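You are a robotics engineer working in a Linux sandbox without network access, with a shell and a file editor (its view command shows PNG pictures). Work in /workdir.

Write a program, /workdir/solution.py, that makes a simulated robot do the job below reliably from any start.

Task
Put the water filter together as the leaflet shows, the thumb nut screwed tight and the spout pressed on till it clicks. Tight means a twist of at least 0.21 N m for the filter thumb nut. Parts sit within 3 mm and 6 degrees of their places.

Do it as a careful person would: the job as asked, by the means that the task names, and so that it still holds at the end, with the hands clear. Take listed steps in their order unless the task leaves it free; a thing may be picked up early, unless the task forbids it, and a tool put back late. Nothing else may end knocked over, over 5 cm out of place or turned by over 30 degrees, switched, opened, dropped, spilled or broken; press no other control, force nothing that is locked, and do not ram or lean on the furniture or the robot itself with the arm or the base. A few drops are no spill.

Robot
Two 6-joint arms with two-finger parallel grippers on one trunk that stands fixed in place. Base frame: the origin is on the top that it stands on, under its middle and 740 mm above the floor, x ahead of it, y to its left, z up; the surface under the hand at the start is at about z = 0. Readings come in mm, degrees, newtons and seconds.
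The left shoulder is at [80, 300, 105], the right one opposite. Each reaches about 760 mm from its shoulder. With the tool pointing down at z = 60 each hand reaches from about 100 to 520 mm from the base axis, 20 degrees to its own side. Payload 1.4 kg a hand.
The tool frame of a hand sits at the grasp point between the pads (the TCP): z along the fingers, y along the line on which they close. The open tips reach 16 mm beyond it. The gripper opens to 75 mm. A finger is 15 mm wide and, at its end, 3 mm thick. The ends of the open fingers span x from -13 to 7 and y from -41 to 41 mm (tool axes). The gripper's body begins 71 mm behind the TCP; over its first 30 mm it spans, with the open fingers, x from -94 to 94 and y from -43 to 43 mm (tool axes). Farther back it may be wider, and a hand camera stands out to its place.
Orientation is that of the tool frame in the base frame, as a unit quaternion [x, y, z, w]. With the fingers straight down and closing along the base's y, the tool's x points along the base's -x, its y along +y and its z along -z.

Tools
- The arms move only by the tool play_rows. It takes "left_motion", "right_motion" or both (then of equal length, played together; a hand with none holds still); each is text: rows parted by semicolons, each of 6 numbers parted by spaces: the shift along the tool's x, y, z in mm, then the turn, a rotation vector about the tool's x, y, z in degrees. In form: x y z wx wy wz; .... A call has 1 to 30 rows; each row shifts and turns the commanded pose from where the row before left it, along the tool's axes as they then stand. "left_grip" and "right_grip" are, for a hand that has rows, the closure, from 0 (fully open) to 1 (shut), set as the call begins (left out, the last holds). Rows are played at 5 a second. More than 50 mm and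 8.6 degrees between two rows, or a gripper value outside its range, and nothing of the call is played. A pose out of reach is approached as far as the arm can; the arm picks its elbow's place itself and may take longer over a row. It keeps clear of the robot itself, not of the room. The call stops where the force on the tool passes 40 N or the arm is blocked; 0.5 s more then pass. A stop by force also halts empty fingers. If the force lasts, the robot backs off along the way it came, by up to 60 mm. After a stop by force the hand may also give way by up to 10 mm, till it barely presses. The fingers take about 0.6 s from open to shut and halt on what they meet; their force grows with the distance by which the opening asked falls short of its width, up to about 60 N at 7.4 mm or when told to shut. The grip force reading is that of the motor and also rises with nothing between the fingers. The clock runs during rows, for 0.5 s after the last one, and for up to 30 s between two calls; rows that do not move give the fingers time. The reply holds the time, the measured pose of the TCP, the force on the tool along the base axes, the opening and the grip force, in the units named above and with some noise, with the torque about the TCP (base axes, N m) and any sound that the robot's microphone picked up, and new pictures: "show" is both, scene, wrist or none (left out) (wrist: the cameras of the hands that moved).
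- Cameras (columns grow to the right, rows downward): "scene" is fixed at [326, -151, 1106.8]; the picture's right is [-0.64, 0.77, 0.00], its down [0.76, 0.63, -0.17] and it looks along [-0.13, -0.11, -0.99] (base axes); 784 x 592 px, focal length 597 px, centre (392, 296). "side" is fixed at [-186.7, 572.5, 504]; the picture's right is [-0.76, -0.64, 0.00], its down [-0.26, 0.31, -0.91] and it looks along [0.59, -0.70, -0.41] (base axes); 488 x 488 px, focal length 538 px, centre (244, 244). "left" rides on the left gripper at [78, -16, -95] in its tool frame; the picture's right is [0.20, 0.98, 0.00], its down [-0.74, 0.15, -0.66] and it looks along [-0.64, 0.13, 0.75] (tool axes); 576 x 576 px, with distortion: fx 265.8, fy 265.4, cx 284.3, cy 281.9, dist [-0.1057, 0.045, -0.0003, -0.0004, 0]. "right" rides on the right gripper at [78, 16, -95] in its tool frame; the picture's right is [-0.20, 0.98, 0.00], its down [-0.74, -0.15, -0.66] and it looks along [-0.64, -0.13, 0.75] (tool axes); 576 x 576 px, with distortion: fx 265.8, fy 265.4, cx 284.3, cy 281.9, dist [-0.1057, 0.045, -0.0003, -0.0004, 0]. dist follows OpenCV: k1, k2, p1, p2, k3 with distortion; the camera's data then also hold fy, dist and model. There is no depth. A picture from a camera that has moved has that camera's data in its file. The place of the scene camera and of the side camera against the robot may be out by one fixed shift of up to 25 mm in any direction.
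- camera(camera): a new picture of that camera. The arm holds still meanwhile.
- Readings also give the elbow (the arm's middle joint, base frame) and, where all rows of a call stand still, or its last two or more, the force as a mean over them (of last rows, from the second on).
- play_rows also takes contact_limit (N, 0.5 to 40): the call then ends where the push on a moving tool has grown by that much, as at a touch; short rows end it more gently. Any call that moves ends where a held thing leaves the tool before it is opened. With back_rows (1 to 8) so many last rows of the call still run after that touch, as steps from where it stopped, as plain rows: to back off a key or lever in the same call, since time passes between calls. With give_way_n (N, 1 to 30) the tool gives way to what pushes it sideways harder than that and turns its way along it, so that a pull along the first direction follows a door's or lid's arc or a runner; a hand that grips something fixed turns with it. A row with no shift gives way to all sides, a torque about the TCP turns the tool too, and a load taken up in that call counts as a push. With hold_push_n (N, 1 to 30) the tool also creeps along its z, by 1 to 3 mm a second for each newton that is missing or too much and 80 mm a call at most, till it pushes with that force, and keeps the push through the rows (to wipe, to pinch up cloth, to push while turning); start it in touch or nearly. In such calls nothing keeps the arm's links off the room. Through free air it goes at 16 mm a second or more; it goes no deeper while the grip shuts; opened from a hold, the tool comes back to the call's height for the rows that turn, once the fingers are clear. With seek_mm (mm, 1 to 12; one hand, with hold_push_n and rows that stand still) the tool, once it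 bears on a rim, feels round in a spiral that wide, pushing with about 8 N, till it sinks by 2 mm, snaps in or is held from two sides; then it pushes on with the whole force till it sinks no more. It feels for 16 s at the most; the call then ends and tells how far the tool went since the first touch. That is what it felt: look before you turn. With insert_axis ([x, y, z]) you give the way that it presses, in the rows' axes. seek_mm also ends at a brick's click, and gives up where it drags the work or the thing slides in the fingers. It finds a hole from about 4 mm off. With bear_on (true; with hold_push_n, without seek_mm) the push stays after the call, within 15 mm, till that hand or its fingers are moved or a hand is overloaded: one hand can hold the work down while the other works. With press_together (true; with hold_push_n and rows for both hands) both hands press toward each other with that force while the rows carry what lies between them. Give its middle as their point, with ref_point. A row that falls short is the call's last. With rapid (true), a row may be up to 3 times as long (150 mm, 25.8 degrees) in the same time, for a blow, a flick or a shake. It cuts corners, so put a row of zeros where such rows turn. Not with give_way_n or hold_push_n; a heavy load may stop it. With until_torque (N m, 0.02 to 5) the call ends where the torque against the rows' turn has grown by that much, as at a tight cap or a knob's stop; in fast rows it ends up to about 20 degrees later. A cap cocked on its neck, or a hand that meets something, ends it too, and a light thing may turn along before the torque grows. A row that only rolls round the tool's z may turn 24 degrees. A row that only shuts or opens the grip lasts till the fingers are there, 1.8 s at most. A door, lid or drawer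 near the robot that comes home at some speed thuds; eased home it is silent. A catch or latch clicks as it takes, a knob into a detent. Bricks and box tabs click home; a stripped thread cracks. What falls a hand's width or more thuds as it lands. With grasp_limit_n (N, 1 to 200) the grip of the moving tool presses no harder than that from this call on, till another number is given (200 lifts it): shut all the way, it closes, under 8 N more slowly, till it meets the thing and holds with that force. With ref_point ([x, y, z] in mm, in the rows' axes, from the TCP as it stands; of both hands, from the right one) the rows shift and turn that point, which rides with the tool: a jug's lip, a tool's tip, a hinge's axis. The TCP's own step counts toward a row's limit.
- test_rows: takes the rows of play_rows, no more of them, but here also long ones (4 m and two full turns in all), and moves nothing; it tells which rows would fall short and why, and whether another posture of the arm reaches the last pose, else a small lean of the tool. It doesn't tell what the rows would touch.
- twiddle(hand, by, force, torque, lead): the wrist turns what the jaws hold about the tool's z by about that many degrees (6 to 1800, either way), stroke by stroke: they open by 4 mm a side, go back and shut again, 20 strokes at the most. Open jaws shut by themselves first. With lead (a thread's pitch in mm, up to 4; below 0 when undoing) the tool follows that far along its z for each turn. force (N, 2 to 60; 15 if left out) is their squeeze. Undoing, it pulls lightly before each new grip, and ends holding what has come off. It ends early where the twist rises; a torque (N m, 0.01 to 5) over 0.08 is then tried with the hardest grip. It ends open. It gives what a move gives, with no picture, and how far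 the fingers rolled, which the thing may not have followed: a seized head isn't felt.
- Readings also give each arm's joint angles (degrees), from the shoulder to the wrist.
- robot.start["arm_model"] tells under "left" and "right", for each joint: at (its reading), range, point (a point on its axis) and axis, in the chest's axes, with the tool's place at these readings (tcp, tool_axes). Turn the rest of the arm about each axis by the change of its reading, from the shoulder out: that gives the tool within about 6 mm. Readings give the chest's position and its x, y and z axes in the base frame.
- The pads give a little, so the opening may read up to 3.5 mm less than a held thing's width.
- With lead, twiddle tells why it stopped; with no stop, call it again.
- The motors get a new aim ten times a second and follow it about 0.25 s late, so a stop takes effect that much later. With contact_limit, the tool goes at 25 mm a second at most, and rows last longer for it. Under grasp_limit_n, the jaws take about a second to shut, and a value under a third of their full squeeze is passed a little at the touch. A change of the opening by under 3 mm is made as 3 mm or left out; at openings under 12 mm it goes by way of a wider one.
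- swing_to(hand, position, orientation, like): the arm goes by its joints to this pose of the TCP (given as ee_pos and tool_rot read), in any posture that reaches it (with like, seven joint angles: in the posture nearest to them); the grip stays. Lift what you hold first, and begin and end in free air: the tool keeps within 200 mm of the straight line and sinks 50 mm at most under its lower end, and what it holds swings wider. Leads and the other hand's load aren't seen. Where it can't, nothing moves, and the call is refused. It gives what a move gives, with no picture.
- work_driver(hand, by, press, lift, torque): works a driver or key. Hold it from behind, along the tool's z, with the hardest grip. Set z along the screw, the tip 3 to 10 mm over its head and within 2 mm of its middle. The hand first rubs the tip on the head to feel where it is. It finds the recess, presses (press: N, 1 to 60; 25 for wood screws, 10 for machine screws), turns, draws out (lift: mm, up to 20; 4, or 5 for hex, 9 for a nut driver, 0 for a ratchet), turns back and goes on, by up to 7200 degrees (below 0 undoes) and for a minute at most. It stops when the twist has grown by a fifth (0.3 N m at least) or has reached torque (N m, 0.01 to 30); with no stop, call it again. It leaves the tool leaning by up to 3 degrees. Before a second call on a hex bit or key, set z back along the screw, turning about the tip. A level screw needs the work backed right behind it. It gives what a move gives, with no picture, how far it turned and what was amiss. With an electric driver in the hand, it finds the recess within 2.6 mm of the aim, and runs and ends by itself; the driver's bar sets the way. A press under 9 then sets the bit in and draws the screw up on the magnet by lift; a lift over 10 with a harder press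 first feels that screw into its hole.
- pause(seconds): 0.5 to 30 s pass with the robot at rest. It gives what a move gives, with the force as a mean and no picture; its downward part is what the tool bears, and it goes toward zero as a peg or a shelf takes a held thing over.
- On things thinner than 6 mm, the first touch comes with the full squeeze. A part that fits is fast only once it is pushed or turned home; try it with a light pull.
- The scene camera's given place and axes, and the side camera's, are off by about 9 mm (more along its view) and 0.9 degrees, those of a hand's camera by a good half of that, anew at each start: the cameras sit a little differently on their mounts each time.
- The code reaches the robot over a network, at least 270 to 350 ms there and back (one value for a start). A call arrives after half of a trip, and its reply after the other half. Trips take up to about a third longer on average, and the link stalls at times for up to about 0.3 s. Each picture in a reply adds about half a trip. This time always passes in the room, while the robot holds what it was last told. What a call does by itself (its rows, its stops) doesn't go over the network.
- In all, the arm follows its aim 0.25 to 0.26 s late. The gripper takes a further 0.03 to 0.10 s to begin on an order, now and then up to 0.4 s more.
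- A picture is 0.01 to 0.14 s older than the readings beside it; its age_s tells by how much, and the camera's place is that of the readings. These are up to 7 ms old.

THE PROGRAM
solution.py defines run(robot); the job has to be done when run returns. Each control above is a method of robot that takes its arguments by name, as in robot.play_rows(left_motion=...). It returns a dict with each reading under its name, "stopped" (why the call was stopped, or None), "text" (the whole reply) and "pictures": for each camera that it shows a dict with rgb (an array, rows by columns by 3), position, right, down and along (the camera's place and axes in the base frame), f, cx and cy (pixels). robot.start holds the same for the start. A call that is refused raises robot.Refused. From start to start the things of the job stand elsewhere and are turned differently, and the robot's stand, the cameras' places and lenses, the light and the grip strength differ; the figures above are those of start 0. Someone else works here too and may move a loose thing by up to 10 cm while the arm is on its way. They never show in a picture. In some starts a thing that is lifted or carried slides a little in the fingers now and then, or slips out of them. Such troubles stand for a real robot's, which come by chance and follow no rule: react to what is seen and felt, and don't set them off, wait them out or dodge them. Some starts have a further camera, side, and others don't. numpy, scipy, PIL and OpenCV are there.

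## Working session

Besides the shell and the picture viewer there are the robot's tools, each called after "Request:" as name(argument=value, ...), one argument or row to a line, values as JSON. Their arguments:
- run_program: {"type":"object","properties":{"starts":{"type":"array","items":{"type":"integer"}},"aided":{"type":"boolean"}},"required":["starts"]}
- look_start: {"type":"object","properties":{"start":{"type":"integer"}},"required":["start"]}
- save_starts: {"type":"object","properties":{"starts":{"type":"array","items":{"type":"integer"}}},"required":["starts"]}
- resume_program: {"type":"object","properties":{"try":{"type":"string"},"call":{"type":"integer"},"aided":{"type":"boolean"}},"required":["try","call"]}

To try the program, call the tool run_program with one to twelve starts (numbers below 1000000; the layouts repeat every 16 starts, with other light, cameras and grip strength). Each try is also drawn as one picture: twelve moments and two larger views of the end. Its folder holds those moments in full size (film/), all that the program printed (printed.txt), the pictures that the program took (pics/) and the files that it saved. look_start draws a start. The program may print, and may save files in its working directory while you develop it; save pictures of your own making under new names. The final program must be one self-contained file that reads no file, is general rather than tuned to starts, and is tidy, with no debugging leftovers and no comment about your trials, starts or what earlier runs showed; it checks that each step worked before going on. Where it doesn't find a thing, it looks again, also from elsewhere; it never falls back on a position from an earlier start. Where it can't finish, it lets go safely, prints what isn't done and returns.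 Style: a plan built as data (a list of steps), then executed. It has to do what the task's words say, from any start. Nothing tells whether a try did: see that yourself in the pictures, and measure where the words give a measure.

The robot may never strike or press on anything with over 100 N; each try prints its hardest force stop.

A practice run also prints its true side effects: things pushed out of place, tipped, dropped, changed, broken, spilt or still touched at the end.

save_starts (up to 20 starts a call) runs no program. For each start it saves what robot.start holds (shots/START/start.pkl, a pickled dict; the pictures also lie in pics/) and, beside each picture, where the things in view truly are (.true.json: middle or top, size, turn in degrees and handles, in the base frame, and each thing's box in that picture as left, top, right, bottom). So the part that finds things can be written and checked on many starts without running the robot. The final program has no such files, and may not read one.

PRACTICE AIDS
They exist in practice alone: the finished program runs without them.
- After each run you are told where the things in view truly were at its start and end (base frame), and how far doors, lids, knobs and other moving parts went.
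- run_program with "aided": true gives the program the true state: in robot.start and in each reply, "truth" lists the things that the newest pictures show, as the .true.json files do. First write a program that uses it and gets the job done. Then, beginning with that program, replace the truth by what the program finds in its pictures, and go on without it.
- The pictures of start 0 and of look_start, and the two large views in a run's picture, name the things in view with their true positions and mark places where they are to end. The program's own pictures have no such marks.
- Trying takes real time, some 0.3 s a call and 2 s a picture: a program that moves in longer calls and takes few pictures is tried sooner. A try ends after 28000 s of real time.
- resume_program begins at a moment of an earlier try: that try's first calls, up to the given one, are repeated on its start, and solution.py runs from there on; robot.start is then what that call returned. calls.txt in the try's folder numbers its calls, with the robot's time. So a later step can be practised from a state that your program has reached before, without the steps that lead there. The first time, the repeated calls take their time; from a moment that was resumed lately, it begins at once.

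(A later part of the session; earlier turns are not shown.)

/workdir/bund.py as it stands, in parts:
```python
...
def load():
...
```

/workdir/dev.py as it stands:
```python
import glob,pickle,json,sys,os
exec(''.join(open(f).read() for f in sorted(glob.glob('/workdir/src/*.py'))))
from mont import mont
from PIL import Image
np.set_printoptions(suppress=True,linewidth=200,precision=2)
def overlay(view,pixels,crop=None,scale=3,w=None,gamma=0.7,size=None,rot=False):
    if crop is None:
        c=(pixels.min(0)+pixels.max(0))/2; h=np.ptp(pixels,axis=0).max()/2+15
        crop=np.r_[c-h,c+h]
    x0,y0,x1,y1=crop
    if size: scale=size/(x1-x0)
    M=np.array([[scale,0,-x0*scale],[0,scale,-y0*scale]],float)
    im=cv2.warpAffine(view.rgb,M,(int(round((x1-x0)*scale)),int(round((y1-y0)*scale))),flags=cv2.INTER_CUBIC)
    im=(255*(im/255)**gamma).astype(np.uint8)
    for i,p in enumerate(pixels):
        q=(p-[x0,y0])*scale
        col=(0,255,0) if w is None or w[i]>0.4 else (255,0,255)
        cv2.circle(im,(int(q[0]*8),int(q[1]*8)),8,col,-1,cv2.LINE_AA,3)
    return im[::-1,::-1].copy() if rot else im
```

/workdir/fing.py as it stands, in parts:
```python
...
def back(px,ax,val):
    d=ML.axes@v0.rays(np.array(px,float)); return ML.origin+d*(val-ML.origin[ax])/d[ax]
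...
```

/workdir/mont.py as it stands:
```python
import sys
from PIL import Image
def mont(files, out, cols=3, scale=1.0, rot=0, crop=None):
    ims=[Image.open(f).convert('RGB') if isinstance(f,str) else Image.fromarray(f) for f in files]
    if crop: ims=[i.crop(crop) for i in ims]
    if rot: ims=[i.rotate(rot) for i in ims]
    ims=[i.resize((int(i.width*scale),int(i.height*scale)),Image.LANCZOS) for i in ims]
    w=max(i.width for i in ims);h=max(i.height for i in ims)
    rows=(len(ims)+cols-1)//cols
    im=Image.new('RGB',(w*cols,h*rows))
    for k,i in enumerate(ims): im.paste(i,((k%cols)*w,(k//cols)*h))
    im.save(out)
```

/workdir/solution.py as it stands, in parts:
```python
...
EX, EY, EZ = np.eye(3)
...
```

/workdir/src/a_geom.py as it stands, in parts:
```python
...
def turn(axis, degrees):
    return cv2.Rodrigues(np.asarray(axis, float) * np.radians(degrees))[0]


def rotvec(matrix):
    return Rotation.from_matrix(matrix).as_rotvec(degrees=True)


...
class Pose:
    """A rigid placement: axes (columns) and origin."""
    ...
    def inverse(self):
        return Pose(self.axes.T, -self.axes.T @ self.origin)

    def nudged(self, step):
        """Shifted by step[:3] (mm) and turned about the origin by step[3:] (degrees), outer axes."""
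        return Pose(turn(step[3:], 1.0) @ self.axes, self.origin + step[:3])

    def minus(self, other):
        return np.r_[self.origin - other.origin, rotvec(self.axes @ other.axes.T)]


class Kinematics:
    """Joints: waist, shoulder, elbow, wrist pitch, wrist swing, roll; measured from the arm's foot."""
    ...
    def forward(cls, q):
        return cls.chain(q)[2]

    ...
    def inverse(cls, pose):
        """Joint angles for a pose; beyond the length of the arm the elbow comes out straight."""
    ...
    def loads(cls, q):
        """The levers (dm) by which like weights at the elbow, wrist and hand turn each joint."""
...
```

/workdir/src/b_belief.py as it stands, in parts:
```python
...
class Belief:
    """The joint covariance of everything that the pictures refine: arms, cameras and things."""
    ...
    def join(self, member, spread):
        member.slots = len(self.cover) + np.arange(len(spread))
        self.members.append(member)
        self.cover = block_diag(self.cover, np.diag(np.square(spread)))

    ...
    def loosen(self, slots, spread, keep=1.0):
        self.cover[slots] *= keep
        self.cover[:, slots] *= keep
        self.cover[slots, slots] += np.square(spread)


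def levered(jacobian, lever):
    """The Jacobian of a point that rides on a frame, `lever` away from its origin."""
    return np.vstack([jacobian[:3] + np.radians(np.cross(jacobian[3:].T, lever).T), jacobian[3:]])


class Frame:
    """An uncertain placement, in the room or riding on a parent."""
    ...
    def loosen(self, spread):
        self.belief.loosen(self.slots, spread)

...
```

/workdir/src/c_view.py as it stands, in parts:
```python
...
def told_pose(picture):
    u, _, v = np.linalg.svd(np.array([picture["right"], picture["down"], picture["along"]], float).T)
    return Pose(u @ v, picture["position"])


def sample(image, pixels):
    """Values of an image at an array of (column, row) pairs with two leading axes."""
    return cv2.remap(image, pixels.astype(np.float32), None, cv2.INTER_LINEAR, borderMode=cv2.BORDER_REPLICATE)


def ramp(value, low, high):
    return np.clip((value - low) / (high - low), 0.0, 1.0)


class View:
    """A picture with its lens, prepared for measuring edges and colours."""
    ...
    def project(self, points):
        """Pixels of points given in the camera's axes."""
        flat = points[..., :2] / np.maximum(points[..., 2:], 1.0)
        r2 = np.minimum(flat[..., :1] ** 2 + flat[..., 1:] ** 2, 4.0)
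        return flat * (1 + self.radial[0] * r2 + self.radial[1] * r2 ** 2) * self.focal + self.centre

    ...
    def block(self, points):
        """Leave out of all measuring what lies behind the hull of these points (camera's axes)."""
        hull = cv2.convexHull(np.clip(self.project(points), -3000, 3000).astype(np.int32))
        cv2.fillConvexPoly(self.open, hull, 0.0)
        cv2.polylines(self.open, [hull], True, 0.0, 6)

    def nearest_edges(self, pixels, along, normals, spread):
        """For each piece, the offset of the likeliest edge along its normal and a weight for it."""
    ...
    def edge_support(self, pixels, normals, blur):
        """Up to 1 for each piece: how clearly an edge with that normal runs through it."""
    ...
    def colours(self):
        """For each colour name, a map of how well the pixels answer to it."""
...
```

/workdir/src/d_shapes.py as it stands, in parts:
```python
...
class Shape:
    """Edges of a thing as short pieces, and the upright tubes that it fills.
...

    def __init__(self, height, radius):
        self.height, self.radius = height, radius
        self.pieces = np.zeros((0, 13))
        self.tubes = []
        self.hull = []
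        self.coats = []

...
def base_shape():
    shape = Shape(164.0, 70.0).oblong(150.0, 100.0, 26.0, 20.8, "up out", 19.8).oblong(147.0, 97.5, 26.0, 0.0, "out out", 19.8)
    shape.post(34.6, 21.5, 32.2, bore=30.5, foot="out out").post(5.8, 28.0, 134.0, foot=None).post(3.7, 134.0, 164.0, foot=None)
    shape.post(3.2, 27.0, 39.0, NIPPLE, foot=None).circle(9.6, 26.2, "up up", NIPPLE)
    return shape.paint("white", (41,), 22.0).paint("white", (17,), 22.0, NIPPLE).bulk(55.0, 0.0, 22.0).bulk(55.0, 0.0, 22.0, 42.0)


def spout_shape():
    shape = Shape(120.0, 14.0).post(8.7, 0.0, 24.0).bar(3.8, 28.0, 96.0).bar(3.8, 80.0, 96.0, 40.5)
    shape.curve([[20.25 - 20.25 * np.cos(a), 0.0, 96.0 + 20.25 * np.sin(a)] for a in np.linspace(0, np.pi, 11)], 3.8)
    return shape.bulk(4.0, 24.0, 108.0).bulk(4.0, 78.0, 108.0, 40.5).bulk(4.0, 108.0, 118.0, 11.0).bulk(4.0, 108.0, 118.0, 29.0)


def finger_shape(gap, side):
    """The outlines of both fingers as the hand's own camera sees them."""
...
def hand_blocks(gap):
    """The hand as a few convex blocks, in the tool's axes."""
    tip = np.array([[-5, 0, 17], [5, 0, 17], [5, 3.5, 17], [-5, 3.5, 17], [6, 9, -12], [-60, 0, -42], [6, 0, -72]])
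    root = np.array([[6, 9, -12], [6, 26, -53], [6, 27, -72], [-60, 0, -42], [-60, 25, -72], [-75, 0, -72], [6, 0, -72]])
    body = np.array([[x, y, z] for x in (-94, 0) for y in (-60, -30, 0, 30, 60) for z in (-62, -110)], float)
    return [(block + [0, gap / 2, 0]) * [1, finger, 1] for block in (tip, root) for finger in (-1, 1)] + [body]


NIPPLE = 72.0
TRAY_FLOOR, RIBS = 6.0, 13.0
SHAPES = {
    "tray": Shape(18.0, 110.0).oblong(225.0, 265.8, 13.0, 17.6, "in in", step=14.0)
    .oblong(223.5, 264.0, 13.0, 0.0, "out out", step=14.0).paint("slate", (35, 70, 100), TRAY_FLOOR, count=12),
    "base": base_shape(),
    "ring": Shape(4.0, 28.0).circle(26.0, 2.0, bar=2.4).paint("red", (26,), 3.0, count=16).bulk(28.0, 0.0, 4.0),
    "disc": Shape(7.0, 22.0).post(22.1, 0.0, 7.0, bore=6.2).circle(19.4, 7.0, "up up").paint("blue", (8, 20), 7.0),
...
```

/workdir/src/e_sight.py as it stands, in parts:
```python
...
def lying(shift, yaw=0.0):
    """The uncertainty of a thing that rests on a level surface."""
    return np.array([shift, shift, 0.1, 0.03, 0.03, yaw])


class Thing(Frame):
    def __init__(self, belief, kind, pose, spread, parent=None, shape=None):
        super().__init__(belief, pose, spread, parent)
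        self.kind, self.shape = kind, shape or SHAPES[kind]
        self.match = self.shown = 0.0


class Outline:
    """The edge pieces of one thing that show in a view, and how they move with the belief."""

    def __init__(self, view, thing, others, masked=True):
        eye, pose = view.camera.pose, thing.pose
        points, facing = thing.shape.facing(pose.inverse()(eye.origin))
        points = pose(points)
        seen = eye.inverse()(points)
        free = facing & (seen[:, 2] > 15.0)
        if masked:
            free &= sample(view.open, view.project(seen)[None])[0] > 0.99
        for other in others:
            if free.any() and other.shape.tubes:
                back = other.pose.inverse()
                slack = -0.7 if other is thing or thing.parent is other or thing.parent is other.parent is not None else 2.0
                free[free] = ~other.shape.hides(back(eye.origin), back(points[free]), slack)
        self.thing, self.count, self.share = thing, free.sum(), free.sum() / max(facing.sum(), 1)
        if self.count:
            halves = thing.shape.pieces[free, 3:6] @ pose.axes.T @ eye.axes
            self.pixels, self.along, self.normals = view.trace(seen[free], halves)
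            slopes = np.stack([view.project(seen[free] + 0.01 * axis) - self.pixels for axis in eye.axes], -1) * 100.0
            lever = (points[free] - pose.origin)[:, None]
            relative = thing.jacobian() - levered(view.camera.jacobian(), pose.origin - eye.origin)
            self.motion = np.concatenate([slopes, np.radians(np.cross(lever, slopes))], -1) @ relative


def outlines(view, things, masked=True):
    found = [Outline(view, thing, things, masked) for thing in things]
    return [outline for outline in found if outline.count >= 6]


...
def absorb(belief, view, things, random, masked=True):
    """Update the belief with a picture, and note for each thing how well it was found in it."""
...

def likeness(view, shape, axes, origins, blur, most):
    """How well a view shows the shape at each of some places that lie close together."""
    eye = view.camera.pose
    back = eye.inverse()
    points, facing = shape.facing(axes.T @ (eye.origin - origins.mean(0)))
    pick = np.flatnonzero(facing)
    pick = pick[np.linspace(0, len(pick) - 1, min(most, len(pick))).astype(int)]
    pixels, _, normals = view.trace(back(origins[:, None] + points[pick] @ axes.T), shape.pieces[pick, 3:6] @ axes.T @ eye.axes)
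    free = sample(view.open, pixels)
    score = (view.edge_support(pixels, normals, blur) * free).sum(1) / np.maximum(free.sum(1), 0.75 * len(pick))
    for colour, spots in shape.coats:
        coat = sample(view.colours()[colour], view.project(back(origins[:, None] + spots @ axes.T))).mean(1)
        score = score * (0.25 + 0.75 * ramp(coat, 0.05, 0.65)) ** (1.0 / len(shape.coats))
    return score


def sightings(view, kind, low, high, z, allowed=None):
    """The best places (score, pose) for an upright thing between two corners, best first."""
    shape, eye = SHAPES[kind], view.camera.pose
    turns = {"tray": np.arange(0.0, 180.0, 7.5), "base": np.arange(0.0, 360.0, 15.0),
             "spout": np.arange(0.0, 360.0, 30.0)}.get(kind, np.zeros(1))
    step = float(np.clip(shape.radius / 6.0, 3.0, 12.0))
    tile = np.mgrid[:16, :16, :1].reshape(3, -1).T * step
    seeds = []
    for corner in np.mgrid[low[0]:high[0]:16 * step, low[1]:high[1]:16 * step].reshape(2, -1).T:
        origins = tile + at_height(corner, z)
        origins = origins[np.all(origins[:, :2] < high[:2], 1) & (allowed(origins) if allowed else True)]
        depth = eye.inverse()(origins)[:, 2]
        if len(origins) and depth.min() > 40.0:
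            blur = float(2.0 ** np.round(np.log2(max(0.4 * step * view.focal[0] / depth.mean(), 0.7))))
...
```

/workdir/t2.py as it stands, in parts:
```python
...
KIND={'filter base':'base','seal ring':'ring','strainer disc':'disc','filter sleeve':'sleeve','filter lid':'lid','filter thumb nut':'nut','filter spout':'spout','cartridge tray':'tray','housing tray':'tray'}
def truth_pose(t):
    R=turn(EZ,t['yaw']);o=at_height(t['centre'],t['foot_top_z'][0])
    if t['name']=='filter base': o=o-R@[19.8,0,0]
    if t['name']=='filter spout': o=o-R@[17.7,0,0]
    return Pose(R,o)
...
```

```bash
cd /workdir && python3 - <<'EOF'
from dev import *
F=[]
for s in range(32):
    st=pickle.load(open(f'shots/{s}/start.pkl','rb'))
    for h in ('left','right'):
        ja=st[h+'_joint angles']
        q=np.array([ja[0],ja[1],ja[3],ja[4],ja[5]-90,ja[6]])
        F.append(np.r_[np.array(st[h+'_ee_pos'])-Kinematics.forward(q).origin,st['chest position']])
F=np.array(F);print(F[::2].mean(0),F[::2].std(0),F[1::2].mean(0),F[1::2].std(0))
print(st['arm_model']['left'] if len(str(st['arm_model']['left']))<1500 else str(st['arm_model']['left'])[:700])
EOF
cat > src/f_arm.py <<'EOF'
# ---------------------------------------------------------------- arms

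class Arm:
    """One arm: where its hand truly is, and how to lead its joints through their friction."""

    BAND = np.array([0.55, 1.3, 1.1, 1.6, 1.35, 1.0])
    SAG = np.array([0.0, 0.07, 0.22, 0.28, 0.48, 0.0])
    LASH = np.array([0.18, 0.05, 0.03, 0.06, 0.2, 0.05])
    SLACK = np.array([0.07, 0.04, 0.04, 0.08, 0.1, 0.1])

    def __init__(self, robot, belief, name):
        self.robot, self.belief, self.name = robot, belief, name
        self.side = 1 if name == "left" else -1
        self.stand = np.round(robot.start["chest position"]) + [60.0, 300.0 * self.side, 0.0]
        self.foot = Frame(belief, Pose(turn(EY, -0.6), self.stand), [8.0, 4.0, 2.0, 0.35, 0.7, 0.05])
        self.errors = np.array([np.zeros(6), self.SAG, self.LASH, np.zeros(6)])
        belief.join(self, np.r_[0.6, 0.8, 1.2, 2.0, 1.8, 2.8, 0.4 * self.SAG, 0.5 * self.LASH, self.SLACK])
        self.play = np.stack([np.zeros(6), self.BAND], 1)
        self.doubt = np.array([np.diag([0.5, 0.15 * band]) ** 2 for band in self.BAND])
        self.lean = np.zeros(6)
        self.read(robot.start)
        self.command = self.q.copy()
        mount = self.read_pose.inverse() * told_pose(robot.start["pictures"][name])
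        self.camera = Frame(belief, mount, [4.5, 3.5, 5.0, 0.35, 0.35, 0.35], self)
        self.fingers = Thing(belief, "fingers", Pose(), np.zeros(6), self, finger_shape(OPEN, self.side))
        self.held = None

    # -- the true pose

    def shift(self, step):
        self.errors += step.reshape(4, 6)
        self.links = None

    def terms(self, q, lean):
        """What each row of `errors` is multiplied by: offset, sag, backlash and slack."""
        return np.array([np.ones(6), Kinematics.loads(q), -lean, np.ones(6)])

    def linkage(self):
        if self.links is None:
            self.links = Kinematics.linkage(self.q + np.sum(self.errors * self.terms(self.q, self.lean), 0))
        return self.links

    @property
    def pose(self):
        return self.foot.pose * self.linkage()[2]

    def jacobian(self):
        points, axes, tool = self.linkage()
        turned = self.foot.pose.axes
        joints = np.vstack([turned @ np.radians(np.cross(axes, tool.origin - points)).T, turned @ axes.T])
        result = levered(self.foot.jacobian(), turned @ tool.origin)
        result[:, self.slots] = np.hstack([joints * term for term in self.terms(self.q, self.lean)])
        return result

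    def aim(self, pose):
        """The motor angles at which the tool truly has this pose."""
        links = Kinematics.inverse(self.foot.pose.inverse() * pose)
        return links - np.sum(self.errors * self.terms(links, np.zeros(6)), 0)

    def reached(self, q):
        """The true pose of the tool at these motor angles."""
        return self.foot.pose * Kinematics.forward(q + np.sum(self.errors * self.terms(q, np.zeros(6)), 0))

    # -- driving

    def read(self, reply):
        self.reply = reply
        self.read_pose = Pose(Rotation.from_quat(reply[self.name + "_tool_rot"]).as_matrix(), reply[self.name + "_ee_pos"])
        self.gap = reply[self.name + "_finger_gap"]
        self.force = np.array(reply[self.name + "_ft_force"], float)
        self.torque = np.array(reply[self.name + "_torque"], float)
        self.q = Kinematics.inverse(Pose(self.read_pose.axes, self.read_pose.origin - self.stand))
        self.links = None

    def moved(self, reply):
        """Take in the reply to a call that may have moved the arm."""
        before = self.q
        self.read(reply)
        travel = self.q - before
        self.lean = np.clip(self.lean + travel / 0.25, -1.0, 1.0)
        keep = np.exp(-np.abs(travel) / 6.0 - 0.03)
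        self.errors[3] *= keep
        self.belief.loosen(self.slots[18:], self.SLACK * np.sqrt(1 - keep ** 2), keep[:, None] * np.ones(1))

    def send(self, commands, grip=None, **options):
        """Play a list of commanded joint angles as rows; tell whether all were played."""
        poses = [Kinematics.forward(q) for q in [self.command] + list(commands)]
        steps = [a.inverse() * b for a, b in zip(poses, poses[1:])]
        options[self.name + "_motion"] = "; ".join(
            " ".join("%.3f" % v for v in np.r_[step.origin, rotvec(step.axes)]) for step in steps)
        if grip is not None:
            options[self.name + "_grip"] = float(np.clip(1.0 - grip / OPEN, 0.0, 1.0))
        self.moved(self.robot.play_rows(**options))
        self.command = np.array(commands[-1])
        whole = not self.reply["stopped"] and not any("out of reach" in key for key in self.reply)
        if not whole:
            self.lose_command()
        return whole

    def lose_command(self):
        self.command = self.q.copy()
        self.play[:, 0] = 0.0
        self.doubt[:, 0, :] = self.doubt[:, :, 0] = 0.0
        self.doubt[:, 0, 0] = 1.0

    def learn(self, sense, travel):
        """Update offset and band width of the joints that ended a move sliding in `sense`."""
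        for j in range(6):
            self.doubt[j] += np.diag([0.002, 0.001]) * min(travel, 25.0)
            if sense[j]:
                row = np.array([1.0, sense[j]])
                gain = self.doubt[j] @ row / (row @ self.doubt[j] @ row + 0.15 ** 2)
                self.play[j] += gain * (self.command[j] - self.q[j] - row @ self.play[j])
                self.doubt[j] -= np.outer(gain, row @ self.doubt[j])
        self.play[:, 1] = np.clip(self.play[:, 1], 0.4 * self.BAND, 2.5 * self.BAND)

    def follow(self, path, rest=3, free=True, **options):
        """Take the joints through a list of angles, leading each by its dead band."""
        start = self.q.copy()
        commands, sense, run = [], np.zeros(6), np.zeros(6)
        last = start - self.errors[2] * self.lean
        for q in path:
            moving = np.abs(q - last) > 0.08
            now = np.where(moving, np.sign(q - last), sense)
            run = np.where(now == sense, run, 0.0) + np.abs(q - last) * moving
            sense, last = now, np.where(moving, q, last)
            lead = np.where(sense, q + sense * (self.play[:, 1] + self.errors[2]), start)
            commands.append(np.clip(lead + self.play[:, 0], Kinematics.LOW + 0.3, Kinematics.HIGH - 0.3))
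        commands = self.spaced(commands) + [commands[-1]] * rest
        whole = True
        while whole and commands:
            count = len(commands) if len(commands) <= 30 else 26
            whole = self.send(commands[:count], **{key: value for key, value in options.items()
                                                   if key != "show" or count == len(commands)})
            commands = commands[count:]
        if whole and free:
            self.learn(sense * ((run > 0.3) & (np.abs(self.q - start) > 0.2)), np.abs(self.q - start).max())
        return whole

    def spaced(self, commands):
        """The same commands with further ones between them, so that no row is too long."""
        result, last = [], self.command
        for q in commands:
            step = Kinematics.forward(q).minus(Kinematics.forward(last))
            count = int(max(np.linalg.norm(step[:3]) / 42.0, np.linalg.norm(step[3:]) / 7.5, np.abs(q - last).max() / 9.0)) + 1
            result += [last + (q - last) * (k + 1) / count for k in range(count)]
            last = q
        return result

    def line(self, start, end, speed):
        """Joint angles along a straight line, a set for each row, slowing down toward the end."""
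        step = end.minus(start)
        count = int(max(np.linalg.norm(step[:3]) / speed, np.linalg.norm(step[3:]) / 6.0)) + 1
        shares = [(k + 1) / count for k in range(count - 1)] + [1 - 0.35 / count, 1 - 0.1 / count, 1.0]
        return [self.aim(start.nudged(step * share)) for share in shares]

    def glide(self, pose, speed=20.0, **options):
        return self.follow(self.line(self.pose, pose, speed), **options)

    def grip(self, width, rows=5, **options):
        return self.send([self.command] * rows, grip=width, **options)


EOF
python3 - <<'EOF'
s=open('/workdir/src/b_belief.py').read()
s=s.replace('''        self.cover[slots] *= keep
        self.cover[:, slots] *= keep
''','''        factor = np.ones(len(self.cover))
        factor[slots] = keep
        self.cover *= np.outer(factor, factor)
''')
open('/workdir/src/b_belief.py','w').write(s)
s=open('/workdir/src/f_arm.py').read()
s=s.replace("keep[:, None] * np.ones(1))","keep)")
open('/workdir/src/f_arm.py','w').write(s)
s=open('/workdir/src/d_shapes.py').read()
s=s.replace("NIPPLE = 72.0\n","OPEN = 75.0\nNIPPLE = 72.0\n")
open('/workdir/src/d_shapes.py','w').write(s)
EOF
cat > t3.py <<'EOF'
from t2 import *
class Rob: pass
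def show(view,things,**k):
    L=outlines(view,things)
    if not L: return view.rgb
    px=np.vstack([l.pixels for l in L]);ow=[view.nearest_edges(l.pixels,l.along,l.normals,1) for l in L]
    w=np.concatenate([w*(np.abs(o)<1) for o,w in ow])
    return overlay(view,px,k.pop('crop',(0,0,576,420)),k.pop('scale',1.1),w=w,rot=True,**k)
if __name__=='__main__':
  rng=np.random.default_rng(int(sys.argv[2]));ims=[]
  for run in sys.argv[1].split(','):
    s=int(run.split('start')[1]);rob=Rob();rob.start=pickle.load(open(f'shots/{s}/start.pkl','rb'))
    log=pickle.load(open(f'runs/{run}/log.pkl','rb'))
    B=Belief();arms={h:Arm(rob,B,h) for h in ('left','right')}
    TT=[(KIND.get(t['name'],t['name']),truth_pose(t)) for t in json.load(open(f'shots/{s}/pics/000_scene.true.json'))['things'] if 'foot_top_z' in t and KIND.get(t['name'],t['name']) in SHAPES]
    common=Frame(B,Pose(),[22,22,0,0,0,.8]);err=Pose(turn(EZ,rng.normal()*.8),[rng.normal()*22,rng.normal()*22,0]);print('offset',err.origin)
    things=[Thing(B,k,err*p.nudged(rng.normal(size=6)*lying(1.5,1.5)*[1,1,0,0,0,1]),lying(2,2 if k in('base','tray','spout') else 0),common) for k,p in TT]
    n=0
    for i,l in enumerate(log):
        if l['tag']=='gap' and l.get('gap',75)<73 or (l['tag']=='gap' and i not in (0,7)): continue
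        A=arms[l['arm']];h=l['arm']
        A.moved({h+'_tool_rot':Rotation.from_matrix(l['R']).as_quat(),h+'_ee_pos':l['p'],h+'_finger_gap':75,h+'_ft_force':[0,0,0],h+'_torque':[0,0,0]})
        if 'cq' in l: A.lean=np.clip((l['cq']-l['q'])/Arm.BAND,-1,1)
        t0=time.time();v=View(l['pic'],A.camera)
        if not getattr(A,'cal',0): absorb(B,v,[A.fingers],rng);A.cal=1;print(h,'mount',A.camera.local.origin,A.fingers.match)
        for b in hand_blocks(75): v.block(A.camera.local.inverse()(b))
        before=A.pose
        absorb(B,v,things,rng)
        if n<int(sys.argv[3]) or n%6==0: print(i,h[0],l['tag'],'jump',A.pose.minus(before),' '.join('%s%.0f'%(t.kind[:2],t.match*10) for t in things if t.shown>.3),'%.1fs'%(time.time()-t0))
        if n<2: ims.append(show(v,things))
        n+=1
        if n>28: break
    E=np.array([t.pose.origin-p.origin for t,(k,p) in zip(things,TT)])[:,:2];print('mean',E.mean(0),'rest',np.abs(E-E.mean(0)).max(1))
  mont(ims,'v/a.png')
EOF
python3 t3.py 007_start7,007_start9,005_start15 1 3
```

```text
[ 59.89 292.57 104.97  -0.    -0.01 105.02] [0.19 0.68 0.23 0.1  0.09 0.13] [  17.64 -320.46  105.05   -0.     -0.01  105.02] [32.81 21.71  0.2   0.1   0.09  0.13]
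{'at': [0.64, 25.28, 0.0, 73.09, 82.07, 89.05, 1.01], 'range': [[-148.0, 173.0], [-88.0, 118.0], [0.0, 0.0], [2.0, 175.0], [-88.0, 88.0], [2.0, 178.0], [-118.0, 118.0]], 'point': [[60.0, 300.0, -40.9], [80.0, 299.8, 0.0], [80.0, 299.8, 0.0], [192.7, 298.5, 238.8], [443.8, 295.7, 262.5], [482.8, 295.3, 188.2], [443.0, 295.1, 153.2]], 'axis': [[0.0, 0.0, -1.0], [0.0112, 0.9999, 0.0], [0.0, 0.0, 0.0], [0.0112, 0.9999, 0.0], [0.0112, 0.9999, 0.0], [0.9999, -0.0112, -0.0076], [0.0078, 0.0165, 0.9998]], 'slides': [False, False, False, False, False, False, False], 'tcp': [398.0, 292.7, 22.6], 'tool_axes': [[-1.0, -0.0064, 0.0079], [-0.0065, 0.9998, -0.0164], [-0.0078, -0.0165, -0.9998]]}
offset [18.08  7.27  0.  ]
left mount [ 78.47 -15.03 -90.17] 0.9634499185553659
0 l gap jump [ 3.58 -7.46  5.85 -2.91 -0.71  1.23] ba8 di8 ca9 re10 mi10 sl8 li10 sp8 tr10 tr8 0.5s
right mount [ 70.25  13.02 -85.68] 0.9420205714317041
7 r gap jump [ 2.71 -1.08 -0.03 -0.86  0.55 -1.34] di9 ca9 di9 re10 di8 mi10 tr10 0.3s
14 l base jump [ 3.38 -0.99 -0.86  0.09  0.12 -0.63] ba9 di9 ca9 di8 re10 di7 mi10 tr9 0.2s
18 l base jump [ 0.06  0.09  0.04  0.01 -0.06 -0.02] ba8 di8 ca10 di6 re10 mi10 tr10 0.1s
24 l base jump [-0.01  0.31 -0.21  0.05 -0.02  0.03] ba8 di9 ca9 mi9 sl8 li10 nu4 sp8 tr9 tr6 0.1s
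30 r base jump [-0.44 -6.33  0.31 -1.07 -0.47  0.07] ba8 ri8 sl8 li10 nu5 sp8 tr9 0.3s
36 r base jump [-0.4   0.94  0.43 -0.04 -0.05  0.35] ba8 ri7 sl8 li10 nu5 sp8 tr9 0.1s
mean [-0.67 -4.23] rest [0.67 3.15 1.53 1.76 2.05 2.41 2.28 1.74 3.2  2.95 1.   2.48 1.7  4.13]
offset [  8.49 -16.14   0.  ]
left mount [  75.2   -15.41 -100.  ] 0.9789473684210527
0 l gap jump [12.91 -1.29  8.66  0.02 -4.73  0.62] sl8 li4 sp8 tr10 0.4s
right mount [  75.04   18.99 -100.04] 0.9894736842105263
7 r gap jump [ 5.18  4.07  1.75  1.31  1.3  -5.2 ] ba7 di9 ca10 di9 re10 di6 mi10 tr10 0.4s
14 r base jump [-0.44 -0.78  0.03 -0.1  -0.06  0.15] ba6 ca9 mi10 sp9 tr10 0.2s
18 r base jump [ 0.02  0.36 -0.01  0.06 -0.02  0.03] ba8 di10 ca8 re10 mi9 tr9 0.2s
24 r base jump [ 0.27 -0.06 -0.11 -0.03 -0.02  0.01] ba6 di8 mi10 sl7 li10 nu9 tr6 0.1s
30 l base jump [-1.1   1.12  4.45 -0.64  0.03  0.31] ba9 di9 ca8 di8 re10 di8 mi9 tr10 0.3s
36 r carbon jump [ 0.11  0.58  0.39 -0.05 -0.02  0.12] ca8 re10 di5 mi9 tr10 0.1s
mean [2.42 2.92] rest [0.23 0.86 0.25 0.21 0.34 0.78 3.55 0.33 1.41 0.27 0.18 0.71 0.65 2.4 ]
offset [37.83  7.07  0.  ]
left mount [  86.77  -17.87 -101.35] 0.9473684210526315
0 l base jump [16.93 -2.27  9.6  -0.15 -4.47 -2.55] ba3 di5 ca7 di6 re9 mi7 tr10 0.4s
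1 l base jump [-1.81 -1.62 -0.72 -0.32  0.16  0.25] ba3 di5 ca7 re9 mi8 tr9 0.2s
2 l base jump [-1.1  -0.94  0.04 -0.54  0.2   0.94] ba3 ca7 re10 mi7 tr9 0.1s
6 l base jump [-0.99  0.19 -0.67  0.03  0.01 -0.01] ba3 di5 ca8 di6 re8 di6 mi6 tr10 0.1s
12 l spout jump [-0.2  -0.27  0.37 -0.04 -0.08  0.01] ba4 ca9 re9 mi6 sl8 sp4 tr10 tr7 0.1s
18 l lid jump [-0.02 -0.19  0.12  0.01 -0.04 -0.03] ri7 sl6 li9 sp8 tr7 0.1s
24 l ring jump [-0.25 -0.24 -0.06 -0.06 -0.    0.03] ri8 sl5 li9 sp7 tr9 0.1s
mean [10.89  3.76] rest [5.28 1.79 5.88 2.17 1.66 1.32 4.05 1.37 1.64 1.36 1.26 0.88 1.19 2.75]
```

View /workdir/v/a.png

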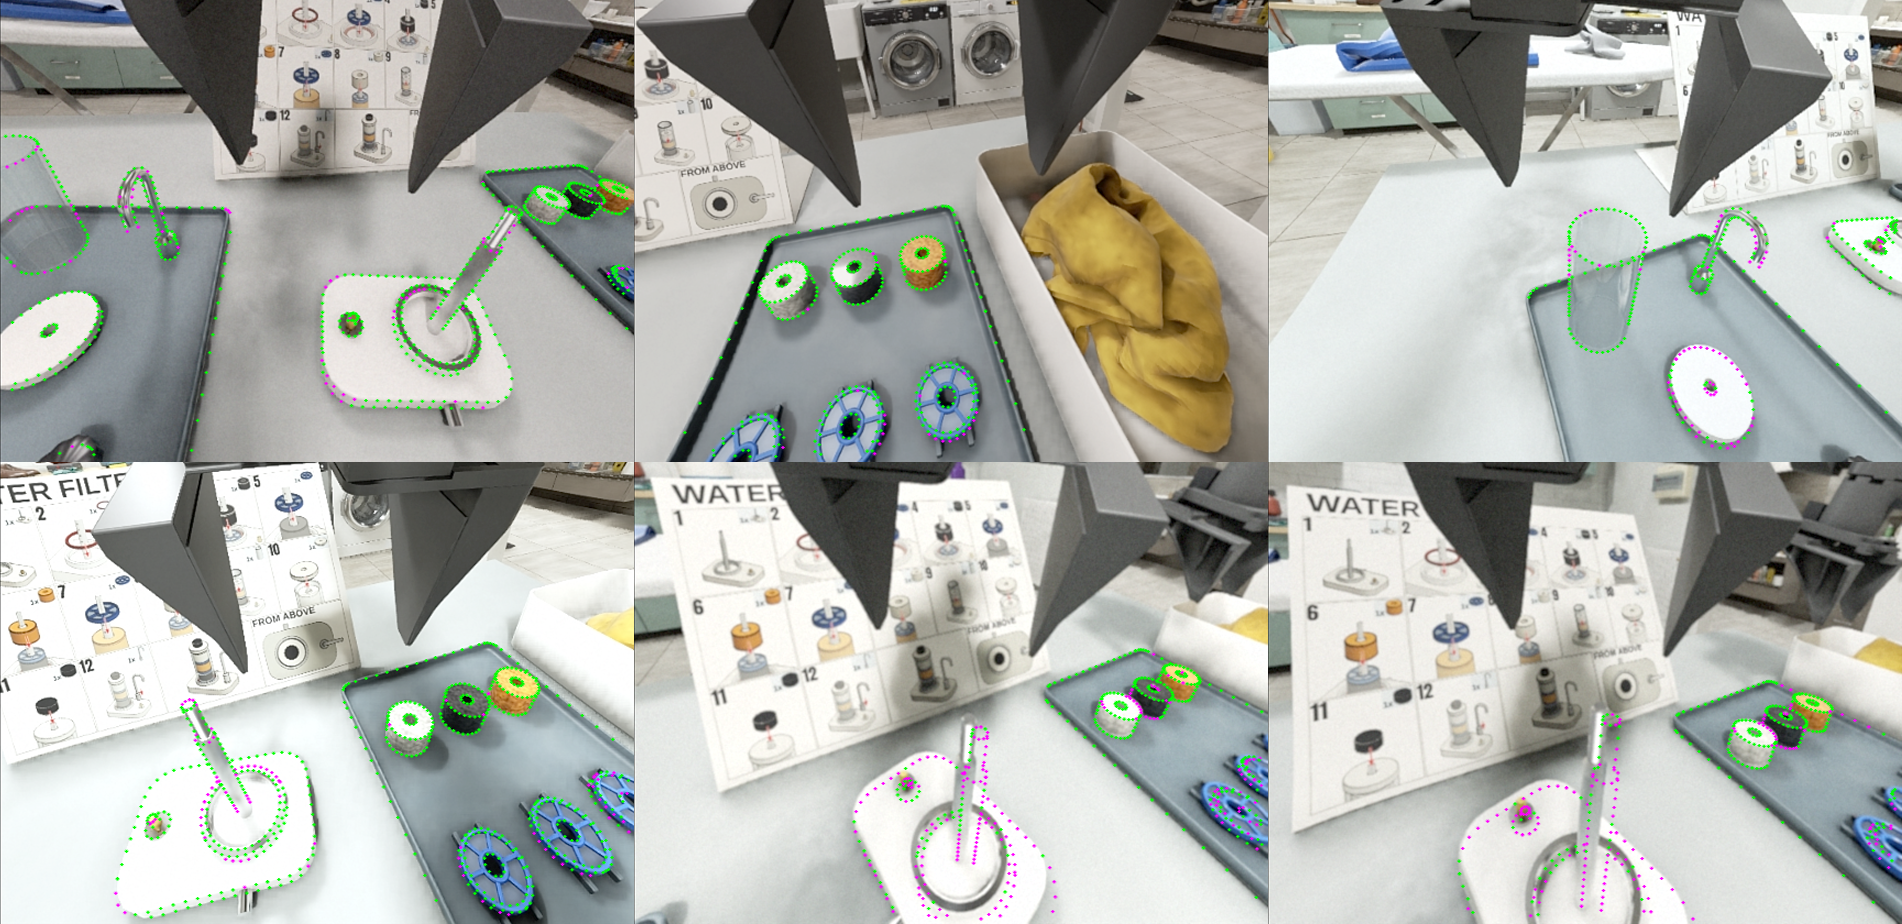

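```bash
cd /workdir && python3 - <<'EOF'
s=open('/workdir/src/e_sight.py').read()
a=s.index('def outlines(');b=s.index('def likeness(')
s=s[:a]+'''def outlines(view, things, others):
    found = [Outline(view, thing, others) for thing in things]
    return [outline for outline in found if outline.count >= 10]


def coat_factor(view, shape, pixels_of):
    """Between 0.25 and 1: how well the picture has the shape's colours at `pixels_of` its spots."""
    factor = 1.0
    for colour, spots in shape.coats:
        coat = sample(view.colours()[colour], pixels_of(spots)).mean(1)
        factor = factor * (0.25 + 0.75 * ramp(coat, 0.05, 0.65)) ** (1.0 / len(shape.coats))
    return factor


def rough_step(cover, view, line):
    """A draw from the belief that lays an outline onto the picture's edges, by sampling."""
    random = np.random.default_rng(line.count)
    values, vectors = np.linalg.eigh(cover)
    root = vectors * np.sqrt(np.maximum(values, 0.0))
    pick = random.permutation(line.count)[:120]
    pixels, normals, motion = line.pixels[pick], line.normals[pick], line.motion[pick] @ root
    _, sizes, ways = np.linalg.svd(np.einsum("ka,kan->kn", normals, motion) / np.sqrt(len(pick)), False)
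    if np.linalg.norm(sizes) < 0.7:
        return np.zeros(len(root))
    sizes, ways = sizes[sizes > 0.2], ways[sizes > 0.2]
    motion = motion @ ways.T
    seen = view.camera.pose.inverse() * line.thing.pose
    best, width = np.zeros((1, len(sizes))), np.full(len(sizes), 1.4)
    for blur in [b for b in (6.0, 4.0, 3.0, 2.0) if b < 1.5 * np.linalg.norm(sizes)] + [1.4, 1.0, 0.7]:
        draws = np.vstack([best, best[random.integers(len(best), size=1500)] + random.normal(size=(1500, len(sizes))) * width])
        shifts = (draws @ motion.reshape(-1, len(sizes)).T).reshape(len(draws), -1, 2)
        score = view.edge_support(pixels + shifts, normals, blur).mean(1)
        if sizes[0] > 6.0:
            score *= coat_factor(view, line.thing.shape, lambda spots: view.project(seen(spots)) + shifts.mean(1)[:, None])
        best = draws[np.argsort(0.004 * np.sum(draws ** 2, 1) - score)[:30]]
        width = np.minimum(0.7, 0.5 * blur / sizes)
    return root @ ways.T @ best[0]


def refine(belief, view, things, others, prior, total, spreads):
    """Gauss-Newton on the edges, the belief being `total` away from its prior; gives both anew."""
    cover = prior
    for spread in spreads:
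        rows, offsets, weights = [], [], []
        for line in outlines(view, things, others):
            offset, weight = view.nearest_edges(line.pixels, line.along, line.normals, spread)
            line.thing.match = np.mean((np.abs(offset) < 1.2 * spread) * ramp(weight, 0.2, 0.6))
            rows.append(np.einsum("ka,kan->kn", line.normals, line.motion))
            offsets.append(offset)
            weights.append(weight / (0.5 ** 2 * (1.0 + line.count / 25.0)))
        if not rows:
            break
        rows, offsets, weights = np.vstack(rows), np.concatenate(offsets), np.concatenate(weights)
        step = np.zeros(len(total))
        for _ in range(3):
            weighted = rows.T * (weights / (1.0 + ((offsets - rows @ step) / (0.7 * spread)) ** 2))
            cover = np.linalg.solve(np.eye(len(total)) + prior @ (weighted @ rows), prior)
            step = cover @ (weighted @ (offsets + rows @ total)) - total
        belief.shift(step)
        total = total + step
    return (cover + cover.T) / 2.0, total


def absorb(belief, view, things, others):
    """Match the things one by one, then update the belief with all that were found."""
    prior, total, found = belief.cover.copy(), np.zeros(len(belief.cover)), []
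    for thing in things:
        thing.match = thing.shown = 0.0
        thing.found = False
        for nudge, needed in ((0.0, 0.55), (1.0, 0.65)):
            line = Outline(view, thing, others)
            thing.shown = line.share
            if line.count < 16 or line.share < 0.25 or (nudge and (line.share < 0.5 or thing.parent)):
                break
            extra = np.zeros(len(total))
            extra[thing.slots] = (nudge * lying(4.0, 5.0 * thing.shape.turned)) ** 2
            step = rough_step(belief.cover + np.diag(extra), view, line)
            belief.shift(step)
            cover, step = refine(belief, view, [thing], others, belief.cover + np.diag(extra), step, (1.6, 1.1, 0.8))
            if thing.match > needed:
                belief.cover, prior, total, thing.found = cover, prior + np.diag(extra), total + step, True
                found.append(thing)
                break
            belief.shift(-step)
    belief.cover, _ = refine(belief, view, found, others, prior, total, (1.0, 0.8))


'''+s[b:]
s=s.replace('''    for colour, spots in shape.coats:
        coat = sample(view.colours()[colour], view.project(back(origins[:, None] + spots @ axes.T))).mean(1)
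        score = score * (0.25 + 0.75 * ramp(coat, 0.05, 0.65)) ** (1.0 / len(shape.coats))
    return score
''','''    return score * coat_factor(view, shape, lambda spots: view.project(back(origins[:, None] + spots @ axes.T)))
''')
s=s.replace("def __init__(self, view, thing, others, masked=True):","def __init__(self, view, thing, others):").replace('''        free = facing & (seen[:, 2] > 15.0)
        if masked:
            free &= sample(view.open, view.project(seen)[None])[0] > 0.99
''','''        free = facing & (seen[:, 2] > 15.0) & (sample(view.open, view.project(seen)[None])[0] > 0.99)
''').replace("        self.match = self.shown = 0.0\n\n","        self.match = self.shown = 0.0\n        self.found = False\n\n")
s=s.replace('''    turns = {"tray": np.arange(0.0, 180.0, 7.5), "base": np.arange(0.0, 360.0, 15.0),
             "spout": np.arange(0.0, 360.0, 30.0)}.get(kind, np.zeros(1))
''','''    turns = np.arange(0.0, *shape.turns) if shape.turned else np.zeros(1)
''')
open('/workdir/src/e_sight.py','w').write(s)
s=open('/workdir/src/d_shapes.py').read()
s=s.replace('''    def __init__(self, height, radius):
        self.height, self.radius = height, radius
''','''    def __init__(self, height, radius, turns=None):
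        self.height, self.radius = height, radius
        self.turns, self.turned = turns, turns is not None
''').replace("Shape(164.0, 70.0)","Shape(164.0, 70.0, (360.0, 15.0))").replace("Shape(120.0, 14.0)","Shape(120.0, 14.0, (360.0, 30.0))").replace("Shape(18.0, 110.0)","Shape(18.0, 110.0, (180.0, 7.5))")
open('/workdir/src/d_shapes.py','w').write(s)
s=open('t3.py').read()
s=s.replace("outlines(view,things)","outlines(view,things,things)").replace("absorb(B,v,[A.fingers],rng)","absorb(B,v,[A.fingers],[])").replace("absorb(B,v,things,rng)","absorb(B,v,sorted(things,key=lambda t:ORD.index(t.kind)),things)")
s=s.replace("class Rob","ORD=['resin cartridge','ring','lid','mineral cartridge','base','tray','disc','carbon cartridge','nut','spout','sleeve']\nclass Rob")
s=s.replace("common=Frame(B,Pose(),[22,22,0,0,0,.8]);","").replace(",common) for k,p in TT]",") for k,p in TT]\n    Jc=np.zeros((len(B.cover),6))\n    for t in things: Jc[t.slots]=levered(np.eye(6),t.pose.origin)\n    B.cover+=Jc@np.diag([22,22,0,0,0,.8])**2@Jc.T")
s=s.replace("t.kind[:2],t.match*10)","t.kind[:2] if t.found else t.kind[:2].upper(),t.match*10)")
s=s.replace("print('mean',E.mean(0),'rest',np.abs(E-E.mean(0)).max(1))","P=np.array([p.origin[:2] for k,p in TT]);P-=P.mean(0);E0=E-E.mean(0);Q=P[:,::-1]*[-1,1];E0-=Q*np.sum(Q*E0)/np.sum(Q*Q);print('mean',E.mean(0),'rest',np.abs(E0).max(1))")
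open('t3.py','w').write(s)
EOF
python3 t3.py 007_start7,007_start9,005_start15 1 2;  for k in 2 3 4; do python3 t3.py 007_start7,007_start9,005_start15 $k 1 | grep -E "^(mean|offset|0 )"; done
```

```text
offset [18.08  7.27  0.  ]
left mount [ 78.48 -15.04 -90.17] 0.9638738103841682
0 l gap jump [ 3.66 -7.4   5.74 -2.86 -0.75  1.32] ba9 DI5 ca9 re10 mi9 sl8 li10 sp9 tr10 tr10 0.5s
right mount [ 70.25  13.02 -85.68] 0.9412593307182515
7 r gap jump [ 3.   -0.77  0.07 -0.86  0.71 -1.53] di9 ca9 di9 re10 di9 mi10 tr10 0.3s
18 l base jump [ 0.09  0.13  0.01  0.02 -0.05 -0.  ] ba8 di9 ca10 di6 re10 mi10 tr10 0.2s
24 l base jump [-0.    0.26 -0.18  0.02 -0.01  0.04] ba8 di9 ca9 mi9 sl8 li10 nu8 sp8 tr10 tr9 0.3s
30 r base jump [-0.57 -6.7   0.35 -1.03 -0.4   0.07] ba9 ri7 sl8 li10 nu10 sp8 tr8 0.3s
36 r base jump [-0.47  0.97  0.48  0.11  0.05  0.21] ba8 ri6 sl8 LI5 nu9 sp8 tr7 0.2s
mean [-0.5  -3.43] rest [0.87 1.61 3.72 0.53 0.26 0.46 0.6  0.48 0.7  1.37 0.28 0.83 1.2  0.25]
offset [ 9.8 10.3  0. ]
left mount [  75.19  -15.41 -100.03] 0.968421052631579
0 l gap jump [13.34 -0.49  8.76 -0.04 -4.76 -0.21] ba9 sl8 LI5 sp8 tr10 0.4s
right mount [  75.04   18.99 -100.04] 0.9894736842105263
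7 r gap jump [ 3.71  4.15  1.35  1.27  1.02 -5.48] ba8 di9 ca10 di9 re10 di10 mi10 tr10 0.4s
18 r base jump [0.02 0.35 0.   0.06 0.04 0.09] ba8 di10 ca8 re10 mi9 tr8 0.2s
24 r base jump [ 0.19  0.18  0.15 -0.01 -0.01  0.02] ba6 di8 mi10 sl8 li10 nu9 tr7 0.2s
30 l base jump [-1.31 -1.43  2.6  -0.72  0.14  0.27] ba9 di9 ca9 di8 re10 di8 mi9 tr10 0.2s
36 r carbon jump [ 0.05  0.1   0.28 -0.12  0.    0.07] ca9 re10 di10 MI0 tr6 0.1s
mean [2.82 2.89] rest [0.27 0.33 0.31 0.38 0.44 0.92 0.72 0.1  0.34 0.24 0.28 0.49 0.62 0.51]
offset [ 18.25 -12.64   0.  ]
left mount [  86.76  -17.87 -101.35] 0.9473684210526315
0 l base jump [13.08 -2.95 10.58 -0.13 -4.68 -1.37] ba7 di8 ca8 di8 re9 mi8 tr10 0.3s
1 l base jump [-2.52 -0.75 -1.16 -0.24  0.21  0.54] ba8 di8 ca8 re10 mi8 tr9 0.2s
6 l base jump [-0.27  0.18 -0.34  0.08  0.01 -0.02] ba7 di6 ca8 di6 re9 di6 mi6 tr10 0.2s
12 l spout jump [ 0.06  0.13 -0.24  0.04  0.05  0.01] ba8 ca9 re9 mi6 sl8 sp7 tr10 tr8 0.3s
18 l lid jump [ 0.06 -0.24  0.17 -0.02 -0.03 -0.06] ri9 sl5 li9 sp7 tr10 0.2s
24 l ring jump [-0.37 -0.18  0.01 -0.01  0.04 -0.02] ri10 sl6 li10 SP6 tr8 0.2s
mean [10.85  2.71] rest [1.06 0.26 1.2  0.28 1.21 1.02 5.   0.38 1.49 1.17 0.63 0.52 0.46 0.27]
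offset [-11.5   -9.09   0.  ]
0 l gap jump [-0.8  -8.35  5.85 -2.94 -0.7   1.02] ba9 di9 ca9 mi9 sl8 li10 NU0 sp8 tr10 tr10 0.4s
mean [-2.12 -4.18] rest [0.39 2.11 0.55 0.28 0.22 0.29 0.69 0.23 0.49 0.91 0.22 0.41 0.96 0.38]
offset [ 24.84 -18.39   0.  ]
0 l gap jump [15.64 -1.98  8.75 -0.11 -4.74  0.06] ba9 RI2 sl8 LI2 sp8 tr10 0.4s
mean [4.31 2.37] rest [0.61 0.65 0.27 0.26 0.3  0.88 0.57 0.13 0.36 0.16 0.34 0.4  0.82 0.47]
offset [ 11.17 -43.33   0.  ]
0 l base jump [12.3  -3.12 10.61 -0.06 -4.76  0.07] ba7 di8 ca8 di8 re10 mi8 tr10 0.3s
mean [12.54  5.34] rest [0.92 0.49 1.75 0.82 4.94 1.3  4.84 0.57 1.5  1.12 1.15 0.5  0.97 0.77]
offset [-56.22   9.2    0.  ]
0 l gap jump [-8.55 -7.87  4.37 -3.34  0.06  1.79] BA4 di8 ca8 mi9 sl8 sp8 tr9 tr9 0.5s
mean [-5.17 -4.16] rest [0.49 1.13 0.21 0.66 1.01 0.96 1.4  0.57 0.69 1.63 0.78 0.36 0.16 3.94]
offset [ 30.14 -32.13   0.  ]
0 l gap jump [17.45 -2.87  8.45  0.04 -4.81 -1.28] BA5 RI3 sl8 LI0 sp8 tr8 0.5s
mean [3.16 1.86] rest [0.27 1.42 0.48 0.34 0.65 0.91 0.99 0.04 1.36 1.53 1.24 0.75 0.57 6.78]
offset [-6.23 -3.1   0.  ]
0 l base jump [ 9.34 -0.05 10.94  0.09 -4.52  0.21] ba7 di9 ca8 di8 re10 mi8 tr9 0.4s
mean [11.31  7.33] rest [1.04 0.27 1.04 0.5  0.85 0.25 5.18 0.4  1.47 1.16 0.9  0.59 0.37 0.51]
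offset [-3.84 36.6   0.  ]
0 l gap jump [ 0.17 -6.19  6.14 -2.9  -0.6   0.29] ba9 di6 ca9 re10 mi9 sl7 li10 NU0 sp9 tr10 tr10 0.4s
mean [-1.91 -3.76] rest [0.77 2.07 1.41 0.33 1.16 0.35 1.31 0.85 0.81 1.12 0.11 0.73 0.98 0.16]
offset [-32.59 -32.54   0.  ]
0 l gap jump [ 7.95 -2.54  6.76  0.06 -4.55  0.07] sl7 li5 sp8 tr9 0.2s
mean [-0.85  2.48] rest [1.5  0.42 0.24 0.34 0.34 0.86 0.61 0.2  0.74 0.4  0.1  0.25 0.4  0.23]
offset [ 9.42 31.7   0.  ]
0 l base jump [12.23  1.11 10.66  0.02 -4.61 -0.48] ba7 di9 ca8 di8 re9 mi8 tr9 0.4s
mean [12.24  7.78] rest [0.93 0.74 4.05 0.21 1.22 0.98 4.75 0.36 1.4  1.2  1.34 0.8  0.71 0.95]
```

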